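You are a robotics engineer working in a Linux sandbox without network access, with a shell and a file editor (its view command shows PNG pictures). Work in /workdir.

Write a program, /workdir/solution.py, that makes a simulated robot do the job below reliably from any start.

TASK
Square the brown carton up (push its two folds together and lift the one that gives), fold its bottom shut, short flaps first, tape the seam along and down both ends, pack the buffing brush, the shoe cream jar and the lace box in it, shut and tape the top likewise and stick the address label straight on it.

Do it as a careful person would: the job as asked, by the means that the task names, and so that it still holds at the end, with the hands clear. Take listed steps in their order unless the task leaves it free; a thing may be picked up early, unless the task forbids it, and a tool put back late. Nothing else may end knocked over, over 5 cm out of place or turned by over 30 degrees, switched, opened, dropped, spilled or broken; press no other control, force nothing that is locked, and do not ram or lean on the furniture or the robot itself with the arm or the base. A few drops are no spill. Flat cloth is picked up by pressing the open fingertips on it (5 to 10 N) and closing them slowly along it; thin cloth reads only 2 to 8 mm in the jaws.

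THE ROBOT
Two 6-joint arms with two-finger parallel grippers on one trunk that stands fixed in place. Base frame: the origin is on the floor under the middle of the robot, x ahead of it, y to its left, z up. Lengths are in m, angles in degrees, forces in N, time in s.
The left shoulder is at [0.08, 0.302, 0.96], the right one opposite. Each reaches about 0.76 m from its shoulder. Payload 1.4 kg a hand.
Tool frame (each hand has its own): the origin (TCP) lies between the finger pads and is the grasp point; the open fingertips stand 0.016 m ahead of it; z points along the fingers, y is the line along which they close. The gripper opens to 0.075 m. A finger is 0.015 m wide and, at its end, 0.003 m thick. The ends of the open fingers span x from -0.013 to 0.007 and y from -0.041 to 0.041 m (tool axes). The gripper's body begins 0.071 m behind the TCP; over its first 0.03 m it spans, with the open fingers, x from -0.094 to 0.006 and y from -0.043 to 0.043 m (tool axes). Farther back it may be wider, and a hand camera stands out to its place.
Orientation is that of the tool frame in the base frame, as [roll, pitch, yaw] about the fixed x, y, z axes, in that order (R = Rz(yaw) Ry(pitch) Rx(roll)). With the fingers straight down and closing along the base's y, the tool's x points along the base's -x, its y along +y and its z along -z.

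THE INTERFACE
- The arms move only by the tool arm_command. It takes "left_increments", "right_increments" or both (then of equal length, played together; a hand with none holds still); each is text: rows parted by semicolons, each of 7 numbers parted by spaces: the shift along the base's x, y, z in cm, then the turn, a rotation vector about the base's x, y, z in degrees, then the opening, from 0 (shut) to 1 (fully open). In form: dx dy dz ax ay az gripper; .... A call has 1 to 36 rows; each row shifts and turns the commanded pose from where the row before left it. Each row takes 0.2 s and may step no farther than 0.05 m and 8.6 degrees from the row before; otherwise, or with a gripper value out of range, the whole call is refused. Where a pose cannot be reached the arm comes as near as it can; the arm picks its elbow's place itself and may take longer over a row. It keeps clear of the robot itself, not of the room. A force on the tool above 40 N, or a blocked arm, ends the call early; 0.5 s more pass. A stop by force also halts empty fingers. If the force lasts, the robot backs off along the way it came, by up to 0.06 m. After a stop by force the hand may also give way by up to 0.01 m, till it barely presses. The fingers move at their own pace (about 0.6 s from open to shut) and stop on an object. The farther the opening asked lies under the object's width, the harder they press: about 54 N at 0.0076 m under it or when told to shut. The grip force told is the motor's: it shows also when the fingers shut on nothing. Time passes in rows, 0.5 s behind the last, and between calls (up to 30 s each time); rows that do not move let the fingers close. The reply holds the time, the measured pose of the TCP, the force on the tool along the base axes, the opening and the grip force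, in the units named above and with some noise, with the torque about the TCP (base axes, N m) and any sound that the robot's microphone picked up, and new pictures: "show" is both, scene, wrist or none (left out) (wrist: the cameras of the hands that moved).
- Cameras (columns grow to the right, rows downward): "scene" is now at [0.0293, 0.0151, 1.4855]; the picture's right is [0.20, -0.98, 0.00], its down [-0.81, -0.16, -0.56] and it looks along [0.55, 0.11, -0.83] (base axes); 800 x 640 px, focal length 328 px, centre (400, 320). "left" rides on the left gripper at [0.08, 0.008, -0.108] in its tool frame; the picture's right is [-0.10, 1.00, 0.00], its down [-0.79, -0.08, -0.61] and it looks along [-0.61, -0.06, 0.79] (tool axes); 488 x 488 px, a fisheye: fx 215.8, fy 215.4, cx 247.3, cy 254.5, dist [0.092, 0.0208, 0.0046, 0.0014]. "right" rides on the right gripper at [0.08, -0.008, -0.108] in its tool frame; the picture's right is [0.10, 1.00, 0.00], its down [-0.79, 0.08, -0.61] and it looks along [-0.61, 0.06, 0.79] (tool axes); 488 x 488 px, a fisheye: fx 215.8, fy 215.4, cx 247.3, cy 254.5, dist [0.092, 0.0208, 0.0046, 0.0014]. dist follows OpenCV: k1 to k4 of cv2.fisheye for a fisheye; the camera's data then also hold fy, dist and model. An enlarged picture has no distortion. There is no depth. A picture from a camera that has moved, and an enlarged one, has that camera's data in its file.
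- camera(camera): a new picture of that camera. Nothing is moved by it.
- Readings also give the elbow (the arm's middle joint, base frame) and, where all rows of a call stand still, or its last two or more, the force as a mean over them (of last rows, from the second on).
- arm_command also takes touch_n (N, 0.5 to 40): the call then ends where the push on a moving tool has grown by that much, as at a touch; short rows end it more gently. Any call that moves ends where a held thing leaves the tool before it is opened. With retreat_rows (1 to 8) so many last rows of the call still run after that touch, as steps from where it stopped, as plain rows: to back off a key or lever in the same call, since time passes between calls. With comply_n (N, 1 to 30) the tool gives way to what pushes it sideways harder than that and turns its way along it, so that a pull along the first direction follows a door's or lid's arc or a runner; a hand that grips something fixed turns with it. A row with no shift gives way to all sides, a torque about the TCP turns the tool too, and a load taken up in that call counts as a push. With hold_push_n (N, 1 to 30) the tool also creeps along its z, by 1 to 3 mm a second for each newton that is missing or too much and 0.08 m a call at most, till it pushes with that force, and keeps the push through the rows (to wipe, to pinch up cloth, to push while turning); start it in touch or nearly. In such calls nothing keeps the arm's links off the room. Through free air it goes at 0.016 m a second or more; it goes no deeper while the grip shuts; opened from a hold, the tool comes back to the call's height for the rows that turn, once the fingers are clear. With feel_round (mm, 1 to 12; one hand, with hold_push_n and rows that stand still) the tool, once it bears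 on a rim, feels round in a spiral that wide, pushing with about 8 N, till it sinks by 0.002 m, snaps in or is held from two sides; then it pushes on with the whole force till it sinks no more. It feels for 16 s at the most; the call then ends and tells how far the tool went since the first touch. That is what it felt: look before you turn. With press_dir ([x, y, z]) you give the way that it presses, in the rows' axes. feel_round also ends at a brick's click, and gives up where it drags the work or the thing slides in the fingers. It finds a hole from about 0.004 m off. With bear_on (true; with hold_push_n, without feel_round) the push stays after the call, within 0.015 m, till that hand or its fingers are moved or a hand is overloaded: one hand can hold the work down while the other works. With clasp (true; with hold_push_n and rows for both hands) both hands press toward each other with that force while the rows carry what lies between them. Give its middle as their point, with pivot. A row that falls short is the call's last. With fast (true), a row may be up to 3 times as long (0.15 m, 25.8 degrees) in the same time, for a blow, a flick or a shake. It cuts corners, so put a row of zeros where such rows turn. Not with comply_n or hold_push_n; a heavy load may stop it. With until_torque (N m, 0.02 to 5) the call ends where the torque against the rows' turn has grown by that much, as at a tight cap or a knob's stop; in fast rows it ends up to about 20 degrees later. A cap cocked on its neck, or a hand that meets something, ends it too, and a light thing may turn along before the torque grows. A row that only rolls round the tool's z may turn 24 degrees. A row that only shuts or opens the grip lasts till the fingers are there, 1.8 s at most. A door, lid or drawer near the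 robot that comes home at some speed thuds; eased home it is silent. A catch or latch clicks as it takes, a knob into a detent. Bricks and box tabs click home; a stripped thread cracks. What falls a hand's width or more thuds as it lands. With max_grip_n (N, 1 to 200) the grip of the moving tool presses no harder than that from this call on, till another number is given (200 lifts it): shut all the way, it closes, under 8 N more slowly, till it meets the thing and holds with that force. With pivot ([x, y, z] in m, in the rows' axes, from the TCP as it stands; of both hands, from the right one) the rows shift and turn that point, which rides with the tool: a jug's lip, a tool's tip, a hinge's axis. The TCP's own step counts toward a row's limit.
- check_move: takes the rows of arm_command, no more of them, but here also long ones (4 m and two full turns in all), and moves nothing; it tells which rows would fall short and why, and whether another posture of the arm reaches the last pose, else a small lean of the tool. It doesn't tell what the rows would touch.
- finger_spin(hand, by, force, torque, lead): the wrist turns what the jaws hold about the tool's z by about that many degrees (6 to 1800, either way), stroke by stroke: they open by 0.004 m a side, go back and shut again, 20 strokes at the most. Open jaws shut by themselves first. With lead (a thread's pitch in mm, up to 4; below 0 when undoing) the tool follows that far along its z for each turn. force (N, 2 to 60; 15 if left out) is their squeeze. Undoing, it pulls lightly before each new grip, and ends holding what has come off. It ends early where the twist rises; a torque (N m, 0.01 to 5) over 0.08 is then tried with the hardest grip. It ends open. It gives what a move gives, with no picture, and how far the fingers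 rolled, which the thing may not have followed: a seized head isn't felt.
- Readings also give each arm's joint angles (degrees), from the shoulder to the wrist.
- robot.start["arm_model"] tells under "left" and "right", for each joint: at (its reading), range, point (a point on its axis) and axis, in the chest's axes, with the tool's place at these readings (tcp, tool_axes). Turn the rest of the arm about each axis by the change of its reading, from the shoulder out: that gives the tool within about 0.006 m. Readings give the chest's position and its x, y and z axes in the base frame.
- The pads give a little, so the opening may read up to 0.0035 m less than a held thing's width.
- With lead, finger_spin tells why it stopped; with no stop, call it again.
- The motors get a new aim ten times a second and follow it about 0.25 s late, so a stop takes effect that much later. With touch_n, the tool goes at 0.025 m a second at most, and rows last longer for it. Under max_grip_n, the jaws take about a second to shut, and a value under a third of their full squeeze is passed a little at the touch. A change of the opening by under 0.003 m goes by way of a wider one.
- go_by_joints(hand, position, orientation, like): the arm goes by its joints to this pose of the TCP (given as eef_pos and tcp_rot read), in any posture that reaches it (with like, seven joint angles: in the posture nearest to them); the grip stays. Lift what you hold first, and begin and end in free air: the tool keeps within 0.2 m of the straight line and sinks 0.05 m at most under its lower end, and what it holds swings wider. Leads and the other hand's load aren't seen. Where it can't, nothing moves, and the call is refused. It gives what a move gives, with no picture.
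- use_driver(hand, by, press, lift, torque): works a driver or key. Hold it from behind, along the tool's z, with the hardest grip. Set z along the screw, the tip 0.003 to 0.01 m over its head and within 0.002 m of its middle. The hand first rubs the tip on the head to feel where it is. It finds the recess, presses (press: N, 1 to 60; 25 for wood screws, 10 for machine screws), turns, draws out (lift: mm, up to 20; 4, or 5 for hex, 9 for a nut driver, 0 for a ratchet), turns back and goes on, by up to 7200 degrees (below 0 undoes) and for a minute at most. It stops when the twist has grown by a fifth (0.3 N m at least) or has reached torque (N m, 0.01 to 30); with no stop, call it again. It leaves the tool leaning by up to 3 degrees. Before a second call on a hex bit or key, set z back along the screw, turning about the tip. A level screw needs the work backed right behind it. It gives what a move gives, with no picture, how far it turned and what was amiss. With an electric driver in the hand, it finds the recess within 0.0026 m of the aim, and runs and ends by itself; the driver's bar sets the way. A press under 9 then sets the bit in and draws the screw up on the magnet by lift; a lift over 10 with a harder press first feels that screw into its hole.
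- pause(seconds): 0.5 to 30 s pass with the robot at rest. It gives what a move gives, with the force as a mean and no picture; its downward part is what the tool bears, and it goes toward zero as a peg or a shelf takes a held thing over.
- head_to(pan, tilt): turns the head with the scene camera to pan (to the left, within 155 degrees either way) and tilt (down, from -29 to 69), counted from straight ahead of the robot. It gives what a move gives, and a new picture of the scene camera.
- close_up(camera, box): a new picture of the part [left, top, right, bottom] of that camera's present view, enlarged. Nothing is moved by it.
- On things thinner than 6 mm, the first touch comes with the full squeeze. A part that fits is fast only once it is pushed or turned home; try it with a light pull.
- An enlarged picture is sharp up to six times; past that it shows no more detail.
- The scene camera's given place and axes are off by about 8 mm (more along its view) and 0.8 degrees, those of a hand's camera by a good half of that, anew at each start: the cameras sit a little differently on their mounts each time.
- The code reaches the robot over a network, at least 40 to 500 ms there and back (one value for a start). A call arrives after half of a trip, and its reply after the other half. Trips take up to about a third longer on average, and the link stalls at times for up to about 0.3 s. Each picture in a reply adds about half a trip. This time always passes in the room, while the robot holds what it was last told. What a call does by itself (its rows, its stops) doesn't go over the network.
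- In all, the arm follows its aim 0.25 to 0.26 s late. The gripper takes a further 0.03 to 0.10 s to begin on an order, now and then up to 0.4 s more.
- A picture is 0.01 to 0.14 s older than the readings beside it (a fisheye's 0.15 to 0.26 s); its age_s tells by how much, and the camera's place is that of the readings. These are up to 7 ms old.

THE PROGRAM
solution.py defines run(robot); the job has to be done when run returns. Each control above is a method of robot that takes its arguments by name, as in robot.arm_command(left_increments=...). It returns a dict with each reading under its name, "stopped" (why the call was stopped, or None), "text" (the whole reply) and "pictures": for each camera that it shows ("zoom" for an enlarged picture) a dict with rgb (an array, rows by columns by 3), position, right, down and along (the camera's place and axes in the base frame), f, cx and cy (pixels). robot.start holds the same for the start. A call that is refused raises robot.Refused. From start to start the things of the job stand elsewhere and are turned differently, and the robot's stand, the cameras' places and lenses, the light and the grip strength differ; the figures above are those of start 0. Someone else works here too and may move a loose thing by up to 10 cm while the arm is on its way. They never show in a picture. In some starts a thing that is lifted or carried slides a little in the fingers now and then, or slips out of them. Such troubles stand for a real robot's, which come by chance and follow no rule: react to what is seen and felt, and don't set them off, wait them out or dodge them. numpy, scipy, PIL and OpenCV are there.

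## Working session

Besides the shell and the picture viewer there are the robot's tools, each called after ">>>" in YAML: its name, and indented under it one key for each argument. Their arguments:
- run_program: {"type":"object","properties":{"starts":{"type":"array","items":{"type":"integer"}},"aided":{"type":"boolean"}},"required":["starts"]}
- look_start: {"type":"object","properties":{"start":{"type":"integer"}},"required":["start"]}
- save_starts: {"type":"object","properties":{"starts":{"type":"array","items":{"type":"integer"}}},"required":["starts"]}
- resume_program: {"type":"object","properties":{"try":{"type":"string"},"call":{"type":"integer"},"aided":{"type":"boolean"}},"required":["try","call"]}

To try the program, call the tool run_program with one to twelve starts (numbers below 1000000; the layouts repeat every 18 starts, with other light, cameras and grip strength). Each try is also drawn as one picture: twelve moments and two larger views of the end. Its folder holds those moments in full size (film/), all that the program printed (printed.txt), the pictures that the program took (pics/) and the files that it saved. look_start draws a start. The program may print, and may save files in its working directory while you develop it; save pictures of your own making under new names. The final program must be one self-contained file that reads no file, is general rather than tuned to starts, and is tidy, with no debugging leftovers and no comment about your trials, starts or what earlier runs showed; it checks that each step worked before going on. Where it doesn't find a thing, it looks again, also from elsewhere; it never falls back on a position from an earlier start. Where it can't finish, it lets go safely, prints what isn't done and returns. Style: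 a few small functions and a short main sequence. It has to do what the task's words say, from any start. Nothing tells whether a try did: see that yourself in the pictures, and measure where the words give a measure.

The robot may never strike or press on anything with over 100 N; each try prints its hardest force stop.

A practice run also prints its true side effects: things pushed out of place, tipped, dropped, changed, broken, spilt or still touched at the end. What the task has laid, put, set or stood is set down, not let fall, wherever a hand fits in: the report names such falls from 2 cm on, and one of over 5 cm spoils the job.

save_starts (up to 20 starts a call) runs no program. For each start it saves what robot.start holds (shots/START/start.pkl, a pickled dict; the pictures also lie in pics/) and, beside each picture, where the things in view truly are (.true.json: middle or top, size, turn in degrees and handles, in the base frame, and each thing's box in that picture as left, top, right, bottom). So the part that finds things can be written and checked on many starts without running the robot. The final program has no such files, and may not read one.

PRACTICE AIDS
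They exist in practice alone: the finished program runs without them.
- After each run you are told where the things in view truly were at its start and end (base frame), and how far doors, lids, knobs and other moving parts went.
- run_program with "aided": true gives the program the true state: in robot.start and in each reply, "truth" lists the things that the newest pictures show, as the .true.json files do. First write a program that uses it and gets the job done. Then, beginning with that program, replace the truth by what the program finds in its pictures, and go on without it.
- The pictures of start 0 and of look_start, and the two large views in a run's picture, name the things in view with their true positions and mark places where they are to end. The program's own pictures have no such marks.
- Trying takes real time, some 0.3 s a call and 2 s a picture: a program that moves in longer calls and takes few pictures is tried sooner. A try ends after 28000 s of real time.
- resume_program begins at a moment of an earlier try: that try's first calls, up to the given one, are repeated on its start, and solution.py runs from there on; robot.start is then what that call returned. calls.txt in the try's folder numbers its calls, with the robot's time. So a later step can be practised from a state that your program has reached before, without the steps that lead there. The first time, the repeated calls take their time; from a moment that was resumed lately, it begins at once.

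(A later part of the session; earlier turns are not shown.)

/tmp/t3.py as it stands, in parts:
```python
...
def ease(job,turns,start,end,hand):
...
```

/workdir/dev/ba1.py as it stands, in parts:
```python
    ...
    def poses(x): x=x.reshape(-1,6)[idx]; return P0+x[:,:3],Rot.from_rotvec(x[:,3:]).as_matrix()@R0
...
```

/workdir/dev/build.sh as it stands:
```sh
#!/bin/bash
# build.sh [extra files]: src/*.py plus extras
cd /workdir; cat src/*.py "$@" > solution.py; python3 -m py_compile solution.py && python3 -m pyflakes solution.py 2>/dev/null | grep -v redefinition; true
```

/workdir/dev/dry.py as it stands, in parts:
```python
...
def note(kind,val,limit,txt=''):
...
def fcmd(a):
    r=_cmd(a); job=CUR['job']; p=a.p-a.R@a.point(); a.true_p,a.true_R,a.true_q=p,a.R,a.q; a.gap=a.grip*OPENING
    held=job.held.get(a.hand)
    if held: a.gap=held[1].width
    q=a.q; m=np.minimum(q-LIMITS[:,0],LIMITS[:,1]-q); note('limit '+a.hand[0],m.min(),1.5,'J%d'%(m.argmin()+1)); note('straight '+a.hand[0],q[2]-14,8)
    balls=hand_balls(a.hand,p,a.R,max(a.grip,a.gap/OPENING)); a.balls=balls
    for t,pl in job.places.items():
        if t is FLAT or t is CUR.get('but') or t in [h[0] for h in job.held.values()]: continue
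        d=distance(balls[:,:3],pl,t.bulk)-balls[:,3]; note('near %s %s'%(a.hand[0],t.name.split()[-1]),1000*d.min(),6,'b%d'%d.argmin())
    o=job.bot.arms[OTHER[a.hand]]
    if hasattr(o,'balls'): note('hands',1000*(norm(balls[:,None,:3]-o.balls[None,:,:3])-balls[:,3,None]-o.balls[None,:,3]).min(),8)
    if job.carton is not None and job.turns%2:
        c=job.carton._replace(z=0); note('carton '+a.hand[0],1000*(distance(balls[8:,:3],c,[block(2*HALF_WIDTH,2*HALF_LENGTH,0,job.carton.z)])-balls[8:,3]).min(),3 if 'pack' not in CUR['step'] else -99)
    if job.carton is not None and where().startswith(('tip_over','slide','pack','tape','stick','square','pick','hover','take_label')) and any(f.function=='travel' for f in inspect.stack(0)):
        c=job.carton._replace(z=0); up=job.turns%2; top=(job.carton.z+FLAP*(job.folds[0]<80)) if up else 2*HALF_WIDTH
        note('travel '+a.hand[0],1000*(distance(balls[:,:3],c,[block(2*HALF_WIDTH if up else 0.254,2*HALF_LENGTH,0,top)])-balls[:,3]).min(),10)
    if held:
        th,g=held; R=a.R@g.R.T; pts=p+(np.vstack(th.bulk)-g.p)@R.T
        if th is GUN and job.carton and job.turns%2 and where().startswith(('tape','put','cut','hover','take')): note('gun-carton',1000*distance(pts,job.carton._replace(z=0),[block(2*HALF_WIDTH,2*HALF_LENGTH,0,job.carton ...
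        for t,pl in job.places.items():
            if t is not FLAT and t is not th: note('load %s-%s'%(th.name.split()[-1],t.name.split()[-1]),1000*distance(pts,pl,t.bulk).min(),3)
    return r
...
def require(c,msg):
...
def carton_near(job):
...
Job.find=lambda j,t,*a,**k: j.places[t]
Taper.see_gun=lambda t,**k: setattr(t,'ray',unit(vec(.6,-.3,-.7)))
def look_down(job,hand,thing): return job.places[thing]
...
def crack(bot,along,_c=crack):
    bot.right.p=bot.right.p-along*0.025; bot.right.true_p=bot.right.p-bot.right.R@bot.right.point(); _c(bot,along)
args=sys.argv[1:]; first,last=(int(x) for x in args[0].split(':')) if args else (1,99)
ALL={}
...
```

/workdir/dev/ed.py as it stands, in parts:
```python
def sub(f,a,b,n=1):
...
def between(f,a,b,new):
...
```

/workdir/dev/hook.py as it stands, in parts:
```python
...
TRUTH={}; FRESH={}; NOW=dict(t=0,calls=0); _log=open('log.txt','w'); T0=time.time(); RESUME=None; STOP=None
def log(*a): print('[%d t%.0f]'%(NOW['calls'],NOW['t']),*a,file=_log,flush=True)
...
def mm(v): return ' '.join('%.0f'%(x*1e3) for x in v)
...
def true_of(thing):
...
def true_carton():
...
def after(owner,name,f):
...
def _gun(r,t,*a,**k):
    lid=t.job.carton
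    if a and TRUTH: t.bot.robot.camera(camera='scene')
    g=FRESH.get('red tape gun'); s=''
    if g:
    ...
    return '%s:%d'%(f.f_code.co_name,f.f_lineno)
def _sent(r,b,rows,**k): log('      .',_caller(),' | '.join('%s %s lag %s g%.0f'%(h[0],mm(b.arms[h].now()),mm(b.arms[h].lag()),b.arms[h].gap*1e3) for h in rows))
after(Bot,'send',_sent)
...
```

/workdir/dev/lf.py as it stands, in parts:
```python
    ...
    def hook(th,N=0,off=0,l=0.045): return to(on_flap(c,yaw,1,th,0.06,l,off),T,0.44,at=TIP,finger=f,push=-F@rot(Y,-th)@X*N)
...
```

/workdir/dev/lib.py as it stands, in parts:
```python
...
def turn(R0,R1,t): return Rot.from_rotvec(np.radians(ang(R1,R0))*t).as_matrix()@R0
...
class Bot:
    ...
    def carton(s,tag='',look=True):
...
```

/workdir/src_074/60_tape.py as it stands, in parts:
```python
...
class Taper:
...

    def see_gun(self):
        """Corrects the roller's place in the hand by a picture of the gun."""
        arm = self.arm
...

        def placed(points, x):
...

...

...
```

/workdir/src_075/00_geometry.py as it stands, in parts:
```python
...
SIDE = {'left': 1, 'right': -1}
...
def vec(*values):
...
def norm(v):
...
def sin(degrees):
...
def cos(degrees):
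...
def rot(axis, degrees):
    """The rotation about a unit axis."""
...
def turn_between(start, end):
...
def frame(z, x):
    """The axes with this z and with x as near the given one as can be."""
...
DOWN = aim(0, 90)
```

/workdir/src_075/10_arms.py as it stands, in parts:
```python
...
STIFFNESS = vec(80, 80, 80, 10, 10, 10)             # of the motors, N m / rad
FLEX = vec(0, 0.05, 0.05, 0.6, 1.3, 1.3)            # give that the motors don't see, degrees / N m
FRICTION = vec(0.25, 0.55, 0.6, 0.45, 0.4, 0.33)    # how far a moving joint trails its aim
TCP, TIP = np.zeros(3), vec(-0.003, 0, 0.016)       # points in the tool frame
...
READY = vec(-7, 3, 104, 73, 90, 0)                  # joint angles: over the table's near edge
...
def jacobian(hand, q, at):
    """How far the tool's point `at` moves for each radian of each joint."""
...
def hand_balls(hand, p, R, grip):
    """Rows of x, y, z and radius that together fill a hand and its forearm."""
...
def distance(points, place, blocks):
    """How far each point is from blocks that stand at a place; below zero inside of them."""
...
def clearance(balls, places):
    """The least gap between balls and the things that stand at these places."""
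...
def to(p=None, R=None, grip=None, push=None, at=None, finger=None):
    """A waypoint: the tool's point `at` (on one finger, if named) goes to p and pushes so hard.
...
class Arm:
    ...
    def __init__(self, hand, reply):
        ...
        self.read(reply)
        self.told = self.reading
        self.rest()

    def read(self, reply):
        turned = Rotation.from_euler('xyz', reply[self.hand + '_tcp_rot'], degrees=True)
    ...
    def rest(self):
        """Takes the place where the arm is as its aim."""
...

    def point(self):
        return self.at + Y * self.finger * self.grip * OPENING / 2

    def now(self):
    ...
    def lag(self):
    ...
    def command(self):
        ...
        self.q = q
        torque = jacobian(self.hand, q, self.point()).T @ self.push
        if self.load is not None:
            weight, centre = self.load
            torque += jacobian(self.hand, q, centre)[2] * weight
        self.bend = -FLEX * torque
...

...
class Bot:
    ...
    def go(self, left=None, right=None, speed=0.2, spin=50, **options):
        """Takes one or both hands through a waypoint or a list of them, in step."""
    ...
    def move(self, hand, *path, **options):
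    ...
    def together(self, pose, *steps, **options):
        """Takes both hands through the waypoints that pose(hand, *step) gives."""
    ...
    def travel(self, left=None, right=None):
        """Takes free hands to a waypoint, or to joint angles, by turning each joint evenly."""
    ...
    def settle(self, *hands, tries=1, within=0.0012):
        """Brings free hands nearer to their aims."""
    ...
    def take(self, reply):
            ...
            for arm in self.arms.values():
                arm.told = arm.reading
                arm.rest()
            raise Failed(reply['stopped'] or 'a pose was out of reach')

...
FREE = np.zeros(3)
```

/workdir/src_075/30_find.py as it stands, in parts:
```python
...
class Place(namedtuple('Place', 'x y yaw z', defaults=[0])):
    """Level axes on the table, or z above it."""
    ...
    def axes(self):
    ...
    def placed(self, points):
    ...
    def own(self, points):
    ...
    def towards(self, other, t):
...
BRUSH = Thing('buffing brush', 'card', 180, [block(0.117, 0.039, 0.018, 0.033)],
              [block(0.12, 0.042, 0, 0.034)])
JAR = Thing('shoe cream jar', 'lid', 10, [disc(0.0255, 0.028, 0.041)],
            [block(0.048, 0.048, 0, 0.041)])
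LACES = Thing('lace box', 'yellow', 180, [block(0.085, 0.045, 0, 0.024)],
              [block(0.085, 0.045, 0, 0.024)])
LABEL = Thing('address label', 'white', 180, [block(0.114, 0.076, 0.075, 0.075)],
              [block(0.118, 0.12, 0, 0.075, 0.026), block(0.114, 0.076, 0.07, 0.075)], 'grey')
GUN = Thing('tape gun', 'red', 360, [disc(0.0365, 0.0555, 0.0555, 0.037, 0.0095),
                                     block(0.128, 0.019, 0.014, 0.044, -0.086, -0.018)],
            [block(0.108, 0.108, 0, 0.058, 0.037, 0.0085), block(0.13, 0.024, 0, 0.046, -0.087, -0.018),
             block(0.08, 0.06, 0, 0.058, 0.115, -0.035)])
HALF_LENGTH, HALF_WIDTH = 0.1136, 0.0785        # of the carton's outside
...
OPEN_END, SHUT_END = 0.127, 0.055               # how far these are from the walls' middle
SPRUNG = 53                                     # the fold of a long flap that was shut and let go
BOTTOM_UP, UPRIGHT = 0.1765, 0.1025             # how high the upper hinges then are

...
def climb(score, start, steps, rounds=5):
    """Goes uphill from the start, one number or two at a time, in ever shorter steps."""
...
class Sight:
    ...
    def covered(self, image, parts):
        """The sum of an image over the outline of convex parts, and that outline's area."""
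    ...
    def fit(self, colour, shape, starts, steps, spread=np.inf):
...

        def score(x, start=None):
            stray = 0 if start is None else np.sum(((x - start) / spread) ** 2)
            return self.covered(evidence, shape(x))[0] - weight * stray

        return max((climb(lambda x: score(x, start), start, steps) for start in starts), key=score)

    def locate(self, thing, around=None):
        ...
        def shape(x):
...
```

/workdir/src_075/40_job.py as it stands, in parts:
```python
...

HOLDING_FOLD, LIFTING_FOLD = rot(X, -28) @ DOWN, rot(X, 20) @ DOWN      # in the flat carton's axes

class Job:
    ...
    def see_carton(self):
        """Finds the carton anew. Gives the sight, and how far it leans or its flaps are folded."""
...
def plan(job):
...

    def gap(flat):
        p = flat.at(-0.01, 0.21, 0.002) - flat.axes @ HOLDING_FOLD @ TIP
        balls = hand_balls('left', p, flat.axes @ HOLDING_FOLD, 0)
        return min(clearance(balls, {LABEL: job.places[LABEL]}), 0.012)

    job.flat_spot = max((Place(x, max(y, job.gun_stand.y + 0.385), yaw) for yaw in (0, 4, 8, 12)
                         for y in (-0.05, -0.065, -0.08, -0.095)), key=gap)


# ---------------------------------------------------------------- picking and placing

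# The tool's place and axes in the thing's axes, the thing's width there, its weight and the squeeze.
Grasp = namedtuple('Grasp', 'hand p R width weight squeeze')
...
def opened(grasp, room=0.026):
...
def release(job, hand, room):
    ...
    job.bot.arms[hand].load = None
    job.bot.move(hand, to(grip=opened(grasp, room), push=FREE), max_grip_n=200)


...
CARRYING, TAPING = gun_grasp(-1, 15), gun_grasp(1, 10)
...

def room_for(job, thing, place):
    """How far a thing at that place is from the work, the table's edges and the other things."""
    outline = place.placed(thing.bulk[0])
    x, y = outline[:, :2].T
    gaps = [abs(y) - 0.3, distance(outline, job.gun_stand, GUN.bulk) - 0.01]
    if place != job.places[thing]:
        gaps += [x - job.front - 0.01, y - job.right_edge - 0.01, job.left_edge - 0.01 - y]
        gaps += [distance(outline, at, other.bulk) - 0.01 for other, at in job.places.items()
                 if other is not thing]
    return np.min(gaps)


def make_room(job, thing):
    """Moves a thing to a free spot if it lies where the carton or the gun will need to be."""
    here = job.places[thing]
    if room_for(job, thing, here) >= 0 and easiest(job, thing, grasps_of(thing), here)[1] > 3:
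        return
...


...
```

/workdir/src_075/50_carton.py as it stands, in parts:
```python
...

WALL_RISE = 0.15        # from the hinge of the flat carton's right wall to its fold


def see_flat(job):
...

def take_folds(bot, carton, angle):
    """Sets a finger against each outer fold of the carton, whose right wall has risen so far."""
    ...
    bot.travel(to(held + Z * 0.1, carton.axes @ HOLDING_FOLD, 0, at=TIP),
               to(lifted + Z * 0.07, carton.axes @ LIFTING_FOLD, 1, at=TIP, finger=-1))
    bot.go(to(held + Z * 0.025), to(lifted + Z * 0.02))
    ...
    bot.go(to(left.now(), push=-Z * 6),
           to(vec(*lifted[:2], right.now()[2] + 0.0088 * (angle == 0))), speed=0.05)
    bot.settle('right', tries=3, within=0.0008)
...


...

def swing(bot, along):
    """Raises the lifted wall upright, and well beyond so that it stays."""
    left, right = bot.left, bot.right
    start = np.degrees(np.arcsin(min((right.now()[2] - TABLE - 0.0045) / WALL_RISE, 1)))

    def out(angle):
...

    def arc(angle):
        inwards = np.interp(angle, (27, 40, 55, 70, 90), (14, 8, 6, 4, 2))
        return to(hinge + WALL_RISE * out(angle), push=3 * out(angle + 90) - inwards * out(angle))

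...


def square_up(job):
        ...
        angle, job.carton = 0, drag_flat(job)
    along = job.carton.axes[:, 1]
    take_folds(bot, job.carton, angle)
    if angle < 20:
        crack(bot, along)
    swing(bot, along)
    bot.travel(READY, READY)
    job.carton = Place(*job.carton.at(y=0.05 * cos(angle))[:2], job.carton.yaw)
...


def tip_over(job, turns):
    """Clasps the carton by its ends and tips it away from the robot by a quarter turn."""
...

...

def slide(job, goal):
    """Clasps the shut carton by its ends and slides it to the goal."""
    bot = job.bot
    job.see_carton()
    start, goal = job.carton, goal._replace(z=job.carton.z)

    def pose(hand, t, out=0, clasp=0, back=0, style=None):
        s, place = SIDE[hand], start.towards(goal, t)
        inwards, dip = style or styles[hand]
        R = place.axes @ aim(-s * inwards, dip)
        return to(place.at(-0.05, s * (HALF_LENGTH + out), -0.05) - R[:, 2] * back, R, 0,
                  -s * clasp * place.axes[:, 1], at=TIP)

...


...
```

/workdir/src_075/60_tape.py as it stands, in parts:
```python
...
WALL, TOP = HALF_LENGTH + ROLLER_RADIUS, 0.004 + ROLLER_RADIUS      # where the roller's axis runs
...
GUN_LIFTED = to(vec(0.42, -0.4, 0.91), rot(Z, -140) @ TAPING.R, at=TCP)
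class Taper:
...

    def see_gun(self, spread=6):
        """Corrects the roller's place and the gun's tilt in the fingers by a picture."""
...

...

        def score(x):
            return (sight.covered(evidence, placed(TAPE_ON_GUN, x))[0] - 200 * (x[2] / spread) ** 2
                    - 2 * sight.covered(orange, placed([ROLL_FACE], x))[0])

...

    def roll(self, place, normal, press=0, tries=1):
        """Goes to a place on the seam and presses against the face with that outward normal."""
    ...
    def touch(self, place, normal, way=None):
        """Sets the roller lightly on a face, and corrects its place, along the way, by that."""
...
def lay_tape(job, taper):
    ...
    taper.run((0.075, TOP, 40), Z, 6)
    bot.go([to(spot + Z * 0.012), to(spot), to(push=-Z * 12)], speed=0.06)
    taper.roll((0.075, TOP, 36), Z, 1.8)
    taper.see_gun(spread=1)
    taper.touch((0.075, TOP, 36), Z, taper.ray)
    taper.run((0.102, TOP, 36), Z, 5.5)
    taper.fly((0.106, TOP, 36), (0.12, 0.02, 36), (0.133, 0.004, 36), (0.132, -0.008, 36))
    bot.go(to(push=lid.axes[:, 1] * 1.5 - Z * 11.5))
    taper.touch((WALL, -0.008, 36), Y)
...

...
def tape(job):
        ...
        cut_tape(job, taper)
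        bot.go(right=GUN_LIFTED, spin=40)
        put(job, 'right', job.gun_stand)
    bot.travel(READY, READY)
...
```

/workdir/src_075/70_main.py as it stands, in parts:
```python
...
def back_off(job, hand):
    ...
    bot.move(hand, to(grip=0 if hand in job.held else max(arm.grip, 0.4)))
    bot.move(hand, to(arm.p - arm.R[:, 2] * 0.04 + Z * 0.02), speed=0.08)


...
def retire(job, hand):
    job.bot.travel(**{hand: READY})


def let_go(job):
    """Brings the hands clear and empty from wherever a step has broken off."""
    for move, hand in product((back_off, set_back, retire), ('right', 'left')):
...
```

```bash
cd /workdir; cat dev/ed.py; cat > /tmp/e1.py <<'E'
exec(open('/workdir/dev/ed.py').read())
# arms
sub('10',"""FRICTION = vec(""","""MOST_GIVE = 0.09, 0.38                              # of a pushing arm: m at the tool, rad at a joint
FRICTION = vec(""")
sub('10',"""        self.told = self.reading
        self.rest()

    def read(""","""        self.reset()

    def read(""")
sub('10',"""    def point(self):""",'''    def reset(self):
        """Takes the place where the arm is as its last command, too."""
        self.told = self.reading
        self.rest()

    def point(self):''')
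sub('10',"""        torque = jacobian(self.hand, q, self.point()).T @ self.push
""","""        torque = jacobian(self.hand, q, self.point()).T @ self.push
        give = torque / STIFFNESS
        torque /= max(1, *vec(norm(jacobian(self.hand, q, TCP) @ give), abs(give).max()) / MOST_GIVE)
""")
sub('10',"""                arm.told = arm.reading
                arm.rest()
            raise""","""                arm.reset()
            raise""")
# fit
sub('30',"""        def score(x, start=None):
            stray = 0 if start is None else np.sum(((x - start) / spread) ** 2)
            return self.covered(evidence, shape(x))[0] - weight * stray

        return max((climb(lambda x: score(x, start), start, steps) for start in starts), key=score)
""","""        def score(x, start):
            stray = np.sum(((x - start) / spread) ** 2) if abs(x[2] - start[2]) < 25 else np.inf
            return self.covered(evidence, shape(x))[0] - weight * stray

        tops = [climb(lambda x: score(x, start), start, steps) for start in starts]
        return max(tops, key=lambda x: score(x, x))
""")
sub('30',"""BOTTOM_UP, UPRIGHT = 0.1765, 0.1025             # how high the upper hinges then are""",
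"""HINGES = 0, 0.1765, 0, 0.1025                   # how high the upper ones are after each tip""")
# job
sub('40',"""HOLDING_FOLD, LIFTING_FOLD = rot(X, -28) @ DOWN, rot(X, 20) @ DOWN      # in the flat carton's axes""",
"""HOLDING_FOLD = rot(X, -28) @ DOWN       # the left tool's axes in the flat carton's""")
sub('40',"""    job.flat_spot = max((Place(x, max(y""","""    job.flat_spot = max((Place(max(x, 0.375), max(y""")
sub('40',"""    job.bot.move(hand, to(grip=opened(grasp, room), push=FREE), max_grip_n=200)
""","""    job.bot.move(hand, to(grip=opened(grasp, room), push=FREE))
    job.bot.move(hand, to(), max_grip_n=200)
""")
between('40',"def room_for(","def make_room(",'''def room_for(job, thing, place):
    """How far a thing at that place is from the work, the table's edges and the other things."""
    outline = place.placed(thing.bulk[0])
    x, y = outline[:, :2].T
    gaps = [abs(y) - 0.3, distance(outline, job.gun_stand, GUN.bulk) - 0.01]
    for grasp, at in ((CARRYING, job.places[GUN]), (CARRYING, job.gun_stand), (TAPING, job.gun_stand)):
        balls = hand_balls('right', at.placed(grasp.p), at.axes @ grasp.R, opened(grasp))
        gaps.append(clearance(balls, {thing: place}) - 0.012)
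    if place != job.places[thing]:
        gaps += [x - job.front - 0.01, y - job.right_edge - 0.01, job.left_edge - 0.01 - y]
        gaps += [distance(outline, at, other.bulk) - 0.01 for other, at in job.places.items()
                 if other is not thing]
    return min(map(np.min, gaps))


''')
# squaring
sub('50',"""def take_folds(bot, carton, angle):""",'''def lifting(carton, angle, p, push=None):
    """The right hand's outer fingertip at p, leaning as suits a wall that has risen so far."""
    lean, grip = (np.interp(angle, (27, 55), ends) for ends in ((38, 20), (0.55, 1)))
    return to(p, carton.axes @ rot(X, lean) @ DOWN, grip, push, at=TIP, finger=-1)


def take_folds(bot, carton, angle):''')
sub('50',"to(lifted + Z * 0.07, carton.axes @ LIFTING_FOLD, 1, at=TIP, finger=-1))","lifting(carton, angle, lifted + Z * 0.07))")
sub('50',"right.now()[2] + 0.0088 *","right.now()[2] + 0.008 *")
sub('50','''def swing(bot, along):
    """Raises the lifted wall upright, and well beyond so that it stays."""
    left, right = bot.left, bot.right
''','''def swing(bot, carton):
    """Raises the lifted wall upright, and well beyond so that it stays."""
    left, right, along = bot.left, bot.right, carton.axes[:, 1]
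''')
sub('50',"""        return to(hinge + WALL_RISE * out(angle), push=3 * out(angle + 90) - inwards * out(angle))""",
"""        return lifting(carton, angle, hinge + WALL_RISE * out(angle),
                       3 * out(angle + 90) - inwards * out(angle))""")
sub('50',"""    along = job.carton.axes[:, 1]
    take_folds(bot, job.carton, angle)
    if angle < 20:
        crack(bot, along)
    swing(bot, along)
""","""    take_folds(bot, job.carton, angle)
    if angle < 20:
        crack(bot, job.carton.axes[:, 1])
    swing(bot, job.carton)
""")
between('50',"def tip_over(","def slide(",'''def tipping(job, goal):
    """The least room for the hands when they tip the carton to the goal, and their poses.

    The lower fingertips lead, so that the carton's weight turns it the same way as the hands.
    """
    start, turns = job.carton._replace(z=0), job.turns

    def pose(hand, t, up=0, out=0, clasp=0, down=0, style=None):
        s, place, angle = SIDE[hand], start.towards(goal, t), 90 * (turns + t)
        dip, inwards = style or best[hand][1]
        R, z = place.axes @ rot(Y, 90 * t), rot(Z, -s * inwards) @ X
        height = abs(cos(angle)) * HALF_WIDTH + max(sin(angle) * OPEN_END, -sin(angle) * SHUT_END)
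        return to(place.at(z=height + up) + R @ vec(-0.01 * turns, s * (HALF_LENGTH + out), 0),
                  R @ rot(Y, dip) @ frame(z, np.cross(z, s * Z)) @ rot(Z, -3 * s), 0.9,
                  -s * clasp * R[:, 1] - Z * down, at=TIP)

    marks = (0, 0.04, 0.05), (0,), (0.4, 0.018), (0.7, 0.018), (1, 0.018), *LEAVING
    best = {hand: max((job.ease(hand, [pose(hand, *mark, style=style) for mark in marks]), style)
                      for style in product(range(15, 55, 5), (35, 45, 55))) for hand in SIDE}
    return min(best.values())[0], pose, goal


def see_tipped(job, goal):
    """Finds out if the carton has turned: its outline is much the same then, but lies elsewhere."""
    seen, before = [], job.turns
    for job.turns, job.folds in ((before, job.folds), (before + 1, [0, 0, 0, 0])):
        job.carton = goal._replace(z=HINGES[job.turns])
        with suppress(Failed):
            job.see_carton()
            seen.append((norm(goal.own(job.carton.at())[:2]), job.turns, job.carton, job.folds))
    require(seen, 'the carton does not look as it should')
    _, job.turns, job.carton, job.folds = min(seen)
    require(job.turns > before, 'the carton has not turned')


def tip_over(job, turns):
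    """Clasps the carton by its ends and tips it away from the robot by a quarter turn."""
    bot, spot = job.bot, job.turning_spot
    job.see_carton()
    if job.turns == turns:
        return
    if tipping(job, spot)[0] < 2:
        slide(job, spot._replace(x=spot.x + 0.02))
    _, pose, goal = max((tipping(job, spot._replace(y=spot.y - aside, yaw=yaw))
                         for aside, yaw in product((0, 0.012), (0, -5))), key=lambda t: min(t[0], 6))
    bot.travel(*(pose(hand, 0, 0.04, 0.05) for hand in SIDE))
    bot.together(pose, (0, 0, 0.025))
    bot.settle()
    bot.together(pose, (0,), (0, 0, 0, 10), speed=0.04)
    require(abs(norm(bot.left.now() - bot.right.now()) - 2 * HALF_LENGTH) < 0.025,
            'the hands do not have the carton between them')
    bot.together(pose, *((t, 0.018, 0, 10) for t in np.linspace(0, 1, 10)), speed=0.1, spin=30)
    bot.together(pose, (1, -0.003, 0, 10), (1, -0.003, 0, 10, 2), speed=0.04)
    bot.together(pose, (1,), *LEAVING, speed=0.06)
    bot.travel(READY, READY)
    see_tipped(job, goal)


''')
sub('50',"""WALL_RISE = 0.15        # from the hinge of the flat carton's right wall to its fold
""","""WALL_RISE = 0.15        # from the hinge of the flat carton's right wall to its fold
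LEAVING = (1, 0.004, 0.013), (1, 0.04, 0.035)       # how far up and out the hands go after a tip
""")
sub('50','''    """Clasps the shut carton by its ends and slides it to the goal."""''','''    """Clasps the lying or shut carton by its ends and slides it to the goal."""''')
sub('50',"""    start, goal = job.carton, goal._replace(z=job.carton.z)

    def pose(hand, t, out=0""","""    start, goal = job.carton, goal._replace(z=job.carton.z)
    x, z = (-0.05, -0.05) if job.turns % 2 else (0, 0.07)

    def pose(hand, t, out=0""")
sub('50',"place.at(-0.05, s * (HALF_LENGTH + out), -0.05)","place.at(x, s * (HALF_LENGTH + out), z)")
# tape
sub('60',"def see_gun(self, spread=6):","def see_gun(self):")
sub('60',"200 * (x[2] / spread) ** 2","5 * x[2] ** 2")
sub('60',"""to(push=-Z * 12)], speed=0.06)
    taper.roll((0.075, TOP, 36), Z, 1.8)
    taper.see_gun(spread=1)
    taper.touch((0.075, TOP, 36), Z, taper.ray)
""","""to(push=-Z * 9)], speed=0.06)
    taper.touch((0.075, TOP, 36), Z)
""")
sub('60',"lid.axes[:, 1] * 1.5 - Z * 11.5","lid.axes[:, 1] * 2 - Z * 9")
sub('60',"        bot.go(right=GUN_LIFTED, spin=40)\n        put","        bot.travel(right=GUN_LIFTED)\n        put")
# main
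sub('70',"""    bot.move(hand, to(arm.p - arm.R[:, 2] * 0.04 + Z * 0.02), speed=0.08)
""","""    bot.move(hand, to(np.minimum(arm.p - arm.R[:, 2] * 0.04 + Z * 0.02, 1)), speed=0.08)
    if hand not in job.held:
        arm.reset()
""")
sub('70',"""    job.bot.travel(**{hand: READY})


def let_go""","""    job.bot.travel(**{hand: READY})
    job.bot.arms[hand].reset()


def let_go""")
E
python3 /tmp/e1.py; sed -i 's/^Taper.see_gun=lambda t,\*\*k/Taper.see_gun=lambda t,**k/' dev/dry.py; cat >> /tmp/p.py <<'E'
E
python3 - <<'E'
s=open('/workdir/dev/dry.py').read()
s=s.replace("args=sys.argv[1:]","""def see_tipped(job,goal):
    job.turns+=1; job.folds=[0]*4; job.carton=goal._replace(z=HINGES[job.turns]); carton_near(job)
    if goal!=job.turning_spot: MOVES.append('tip%d>(%.0f %.0f)'%(job.turns,goal.y*1e3,goal.yaw))
_slide=slide
def slide(job,goal):
    if 'stand' in CUR['step'] or 'side' in CUR['step']: MOVES.append('slide%d'%job.turns)
    _slide(job,goal)
args=sys.argv[1:]""")
s=s.replace("    q=a.q; m=","    note('give '+a.hand[0],1000*(0.085-norm(r[0]-p)),0)\n    q=a.q; m=")
open('/workdir/dev/dry.py','w').write(s)
E
(python3 dev/dry.py 1:99 0 1 2 3 4 5 6 7 8 > /tmp/d1.txt 2>&1 &  python3 dev/dry.py 1:99 9 10 11 12 13 14 15 16 17 > /tmp/d2.txt 2>&1; wait); cut -c1-190 /tmp/d1.txt /tmp/d2.txt
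```

```text
def sub(f,a,b,n=1):
    import glob
    f=glob.glob('/workdir/src/%s*'%f)[0]
    s=open(f).read(); assert s.count(a)>=1,(f,a); assert n==0 or s.count(a)==n,(f,a,s.count(a)); open(f,'w').write(s.replace(a,b))
def between(f,a,b,new):
    import glob
    f=glob.glob('/workdir/src/%s*'%f)[0]
    s=open(f).read(); i=s.index(a); j=s.index(b,i) if b else len(s); open(f,'w').write(s[:i]+new+s[j:])
0 flat 400 -50 jar>(385 -360 -3) gun>(495 -459 -105) brush>(430 360 2) tip1>(-45 -5) 9s 
1 flat 375 -80 jar>(370 -465 4) gun>(495 -480 -105) brush>(370 405 -30) box>(430 465 -26) tip1>(-45 -5) tip3>(-45 -5) 11s 
2 flat 375 -50 gun>(495 -480 -105) brush>(430 420 87) tip1>(-45 -5) tip3>(-45 -5) 8s 
3 flat 406 -50 jar>(385 -390 -4) gun>(495 -480 -105) brush>(400 390 -74) tip1>(-45 -5) 9s 
4 flat 375 -50 gun>(495 -480 -105) brush>(310 360 3) tip1>(-45 -5) tip3>(-45 -5) 8s 
5 flat 430 -50 jar>(385 -465 3) gun>(495 -480 -105) brush>(430 450 24) tip1>(-57 -5) 9s 
6 flat 400 -50 jar>(370 -360 -2) gun>(495 -480 -105) brush>(430 390 94) tip1>(-57 -5) 9s 
7 flat 375 -50 jar>(385 -390 -2) gun>(495 -480 -105) brush>(295 480 -11) box>(280 375 95) tip3>(-45 -5) 11s 
8 flat 390 -50 jar>(385 -405 0) gun>(495 -480 -105) brush>(400 360 -14) slide0 tip1>(-45 -5) 9s 
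('square the carton up', 'give r', 'crack:73<square_up') 0:-11 1:-10 2:-12 3:-11 4:-12 5:-10 6:-10 7:-12 8:-11
('square the carton up', 'give r', 'crack:75<square_up') 0:-17 1:-16 2:-18 3:-17 4:-18 5:-17 6:-17 7:-18 8:-17
('square the carton up', 'give r', 'swing:93<square_up') 0:-12 1:-10 2:-9 3:-13 4:-9 5:-17 6:-14 7:-9 8:-11
('stand it bottom up', 'travel l', 'tip_over:178') 0:5 2:2 3:7 4:2 5:7 6:3 7:2
('tape the bottom', 'give l', 'shut_long_flaps:353<seal') 0:-15 1:-15 2:-15 3:-15 4:-15 5:-15 6:-15 7:-15 8:-15
('tape the bottom', 'give l', 'lay_tape:110<tape') 0:-8 1:-8 2:-8 3:-8 4:-8 5:-8 6:-8 7:-8 8:-8
('tape the bottom', 'give l', 'lay_tape:119<tape') 0:-2 1:-2 2:-2 3:-2 4:-2 5:-2 6:-2 7:-2 8:-2
('tape the top', 'give l', 'shut_long_flaps:353<seal') 0:-16 1:-16 2:-16 3:-16 4:-16 5:-16 6:-16 7:-16 8:-16
('tape the top', 'give l', 'lay_tape:110<tape') 0:-12 1:-12 2:-12 3:-12 4:-12 5:-12 6:-12 7:-12 8:-12
('tape the top', 'give l', 'lay_tape:119<tape') 0:-5 1:-5 2:-5 3:-5 4:-5 5:-5 6:-5 7:-5 8:-5
('square the carton up', 'near r gun', 'take_folds:61<square_up') 5:5b8
9 flat 375 -50 gun>(495 -480 -105) brush>(370 420 4) box>(490 390 67) tip1>(-45 -5) tip3>(-45 -5) 11s 
10 flat 375 -50 gun>(495 -480 -105) brush>(265 390 -94) slide0 8s 
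11 flat 375 -50 gun>(495 -480 -105) brush>(430 375 21) slide0 8s 
12 flat 375 -95 jar>(370 -435 3) gun>(495 -480 -105) brush>(325 450 -20) tip3>(-45 -5) 9s 
13 flat 375 -50 gun>(495 -480 -105) brush>(445 360 -8) box>(325 375 -106) tip2>(-45 -5) 10s 
14 flat 403 -50 jar>(370 -480 4) gun>(495 -480 -105) brush>(400 390 -33) box>(520 390 -78) tip1>(-57 0) tip3>(-57 0) 12s 
15 flat 400 -50 jar>(385 -360 -2) gun>(495 -480 -105) tip1>(-45 -5) 6s 
16 flat 375 -50 gun>(495 -480 -105) brush>(310 390 -104) tip1>(-45 -5) tip3>(-45 -5) 8s 
17 flat 375 -50 jar>(385 -405 1) gun>(495 -480 -105) brush>(340 390 -86) box>(430 405 83) tip1>(-45 -5) tip3>(-45 -5) 11s 
('square the carton up', 'give r', 'crack:73<square_up') 9:-12 10:-8 11:-8 12:-10 13:-9 14:-9 15:-11 16:-12 17:-12
('square the carton up', 'give r', 'crack:75<square_up') 9:-18 10:-14 11:-14 12:-15 13:-15 14:-15 15:-17 16:-18 17:-18
('square the carton up', 'give r', 'swing:93<square_up') 9:-9 10:-14 11:-14 12:-12 13:-15 14:-15 15:-12 16:-9 17:-9
('stand it bottom up', 'travel l', 'tip_over:178') 9:2 13:-1 14:-3 15:5 16:2 17:2
('tape the bottom', 'give l', 'shut_long_flaps:353<seal') 9:-15 10:-15 11:-15 12:-15 13:-15 14:-15 15:-15 16:-15 17:-15
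('tape the bottom', 'give l', 'lay_tape:110<tape') 9:-8 10:-8 11:-8 12:-8 13:-8 14:-8 15:-8 16:-8 17:-8
('tape the bottom', 'give l', 'lay_tape:119<tape') 9:-2 10:-2 11:-2 12:-2 13:-2 14:-2 15:-2 16:-2 17:-2
('tape the top', 'give l', 'shut_long_flaps:353<seal') 9:-16 10:-16 11:-16 12:-16 13:-16 14:-16 15:-16 16:-16 17:-16
('tape the top', 'give l', 'lay_tape:110<tape') 9:-12 10:-12 11:-12 12:-12 13:-12 14:-12 15:-12 16:-12 17:-12
('tape the top', 'give l', 'lay_tape:119<tape') 9:-5 10:-5 11:-5 12:-5 13:-5 14:-5 15:-5 16:-5 17:-5
('make room on the left', 'near l label', 'take:175<pick') 12:3b3
('square the carton up', 'flat-label', 'drag_flat:24<square_up') 13:-6
('square the carton up', 'carton-label', 'square_up:120') 13:4
('stand it bottom up', 'carton-label', 'tip_over:162') 13:4
```

```bash
cd /workdir; cat > /tmp/e2.py <<'E'
exec(open('/workdir/dev/ed.py').read())
sub('10',"MOST_GIVE = 0.09, 0.38 ","MOST_GIVE = 0.095, 0.39")
between('40',"    def gap(flat):","# ---------------------------------------------------------------- picking",'''    def gap(flat):
        p = flat.at(-0.01, 0.21, 0.002) - flat.axes @ HOLDING_FOLD @ TIP
        edge = [(*flat.at(along, 0.185), 0) for along in np.linspace(-0.127, 0.127, 9)]
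        balls = np.vstack([hand_balls('left', p, flat.axes @ HOLDING_FOLD, 0), edge])
        return min(clearance(balls, {LABEL: job.places[LABEL]}), 0.012)

    spots = product((0, 4, 8, 12), (-0.05, -0.065, -0.08, -0.095), (0.375, 0.36))
    job.flat_spot = max((Place(max(x, ahead), max(y, job.gun_stand.y + 0.385), yaw)
                         for yaw, y, ahead in spots), key=gap)


''')
s=open('/workdir/dev/hook.py').read()
s=s.replace("""'%s %s lag %s g%.0f'%(h[0],mm(b.arms[h].now()),mm(b.arms[h].lag()),b.arms[h].gap*1e3) for h in rows))""",
"""'%s %s lag %s g%.0f%s'%(h[0],mm(b.arms[h].now()),mm(b.arms[h].lag()),b.arms[h].gap*1e3,_off(b.arms[h])) for h in rows))""")
s=s.replace("def _sent(","""def _off(a):
    d=norm(a.told[0]-a.reading[0]); return ' off %.0f/%.0f'%(d*1e3,norm(turn_between(a.told[1],a.reading[1]))) if d>0.07 else ''
def peek(b,tag):
    if TRUTH: b.robot.camera(camera='scene'); log('  peek',tag,true_carton(),' '.join(true_of(t) for t in (BRUSH,JAR,LACES,LABEL) if tag=='pack'))
def _together(r,b,pose,*steps,**k):
    if len(steps)==10: peek(b,'turned')
after(Bot,'together',_together)
after(G,'crack',lambda r,b,a: peek(b,'crack'))
after(G,'pack',lambda r,j,t: peek(j.bot,'pack'))
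def _sent(""")
s=s.replace("    if a and TRUTH: t.bot.robot.camera(camera='scene')\n    g=FRESH.get('red tape gun'); s=''","    g=None if a else FRESH.get('red tape gun'); s=''")
open('/workdir/dev/hook.py','w').write(s)
E
python3 /tmp/e2.py; sed -i "s/1000\*(0.085-norm(r\[0\]-p)),0)/1000*(0.11-norm(r[0]-p)),0)/" dev/dry.py; python3 dev/dry.py 1:8 10 11 12 13 14 | cut -c1-190; dev/build.sh dev/hook.py
```

```text
10 flat 360 -50 gun>(495 -480 -105) brush>(265 390 -94) 4s 
11 flat 360 -50 gun>(495 -480 -105) brush>(430 375 21) 4s 
12 flat 360 -80 jar>(370 -435 3) gun>(495 -480 -105) brush>(325 450 -20) tip1>(-45 -5) 5s 
13 flat 360 -80 gun>(495 -480 -105) brush>(445 360 -8) box>(325 375 -106) 6s 
14 flat 403 -50 jar>(370 -480 4) gun>(495 -480 -105) brush>(400 390 -33) box>(520 390 -78) tip1>(-57 0) 7s 
('stand it bottom up', 'travel l', 'tip_over:178') 10:-3 11:-3 14:-3
('make room on the left', 'near l label', 'take:177<pick') 12:3b3
```

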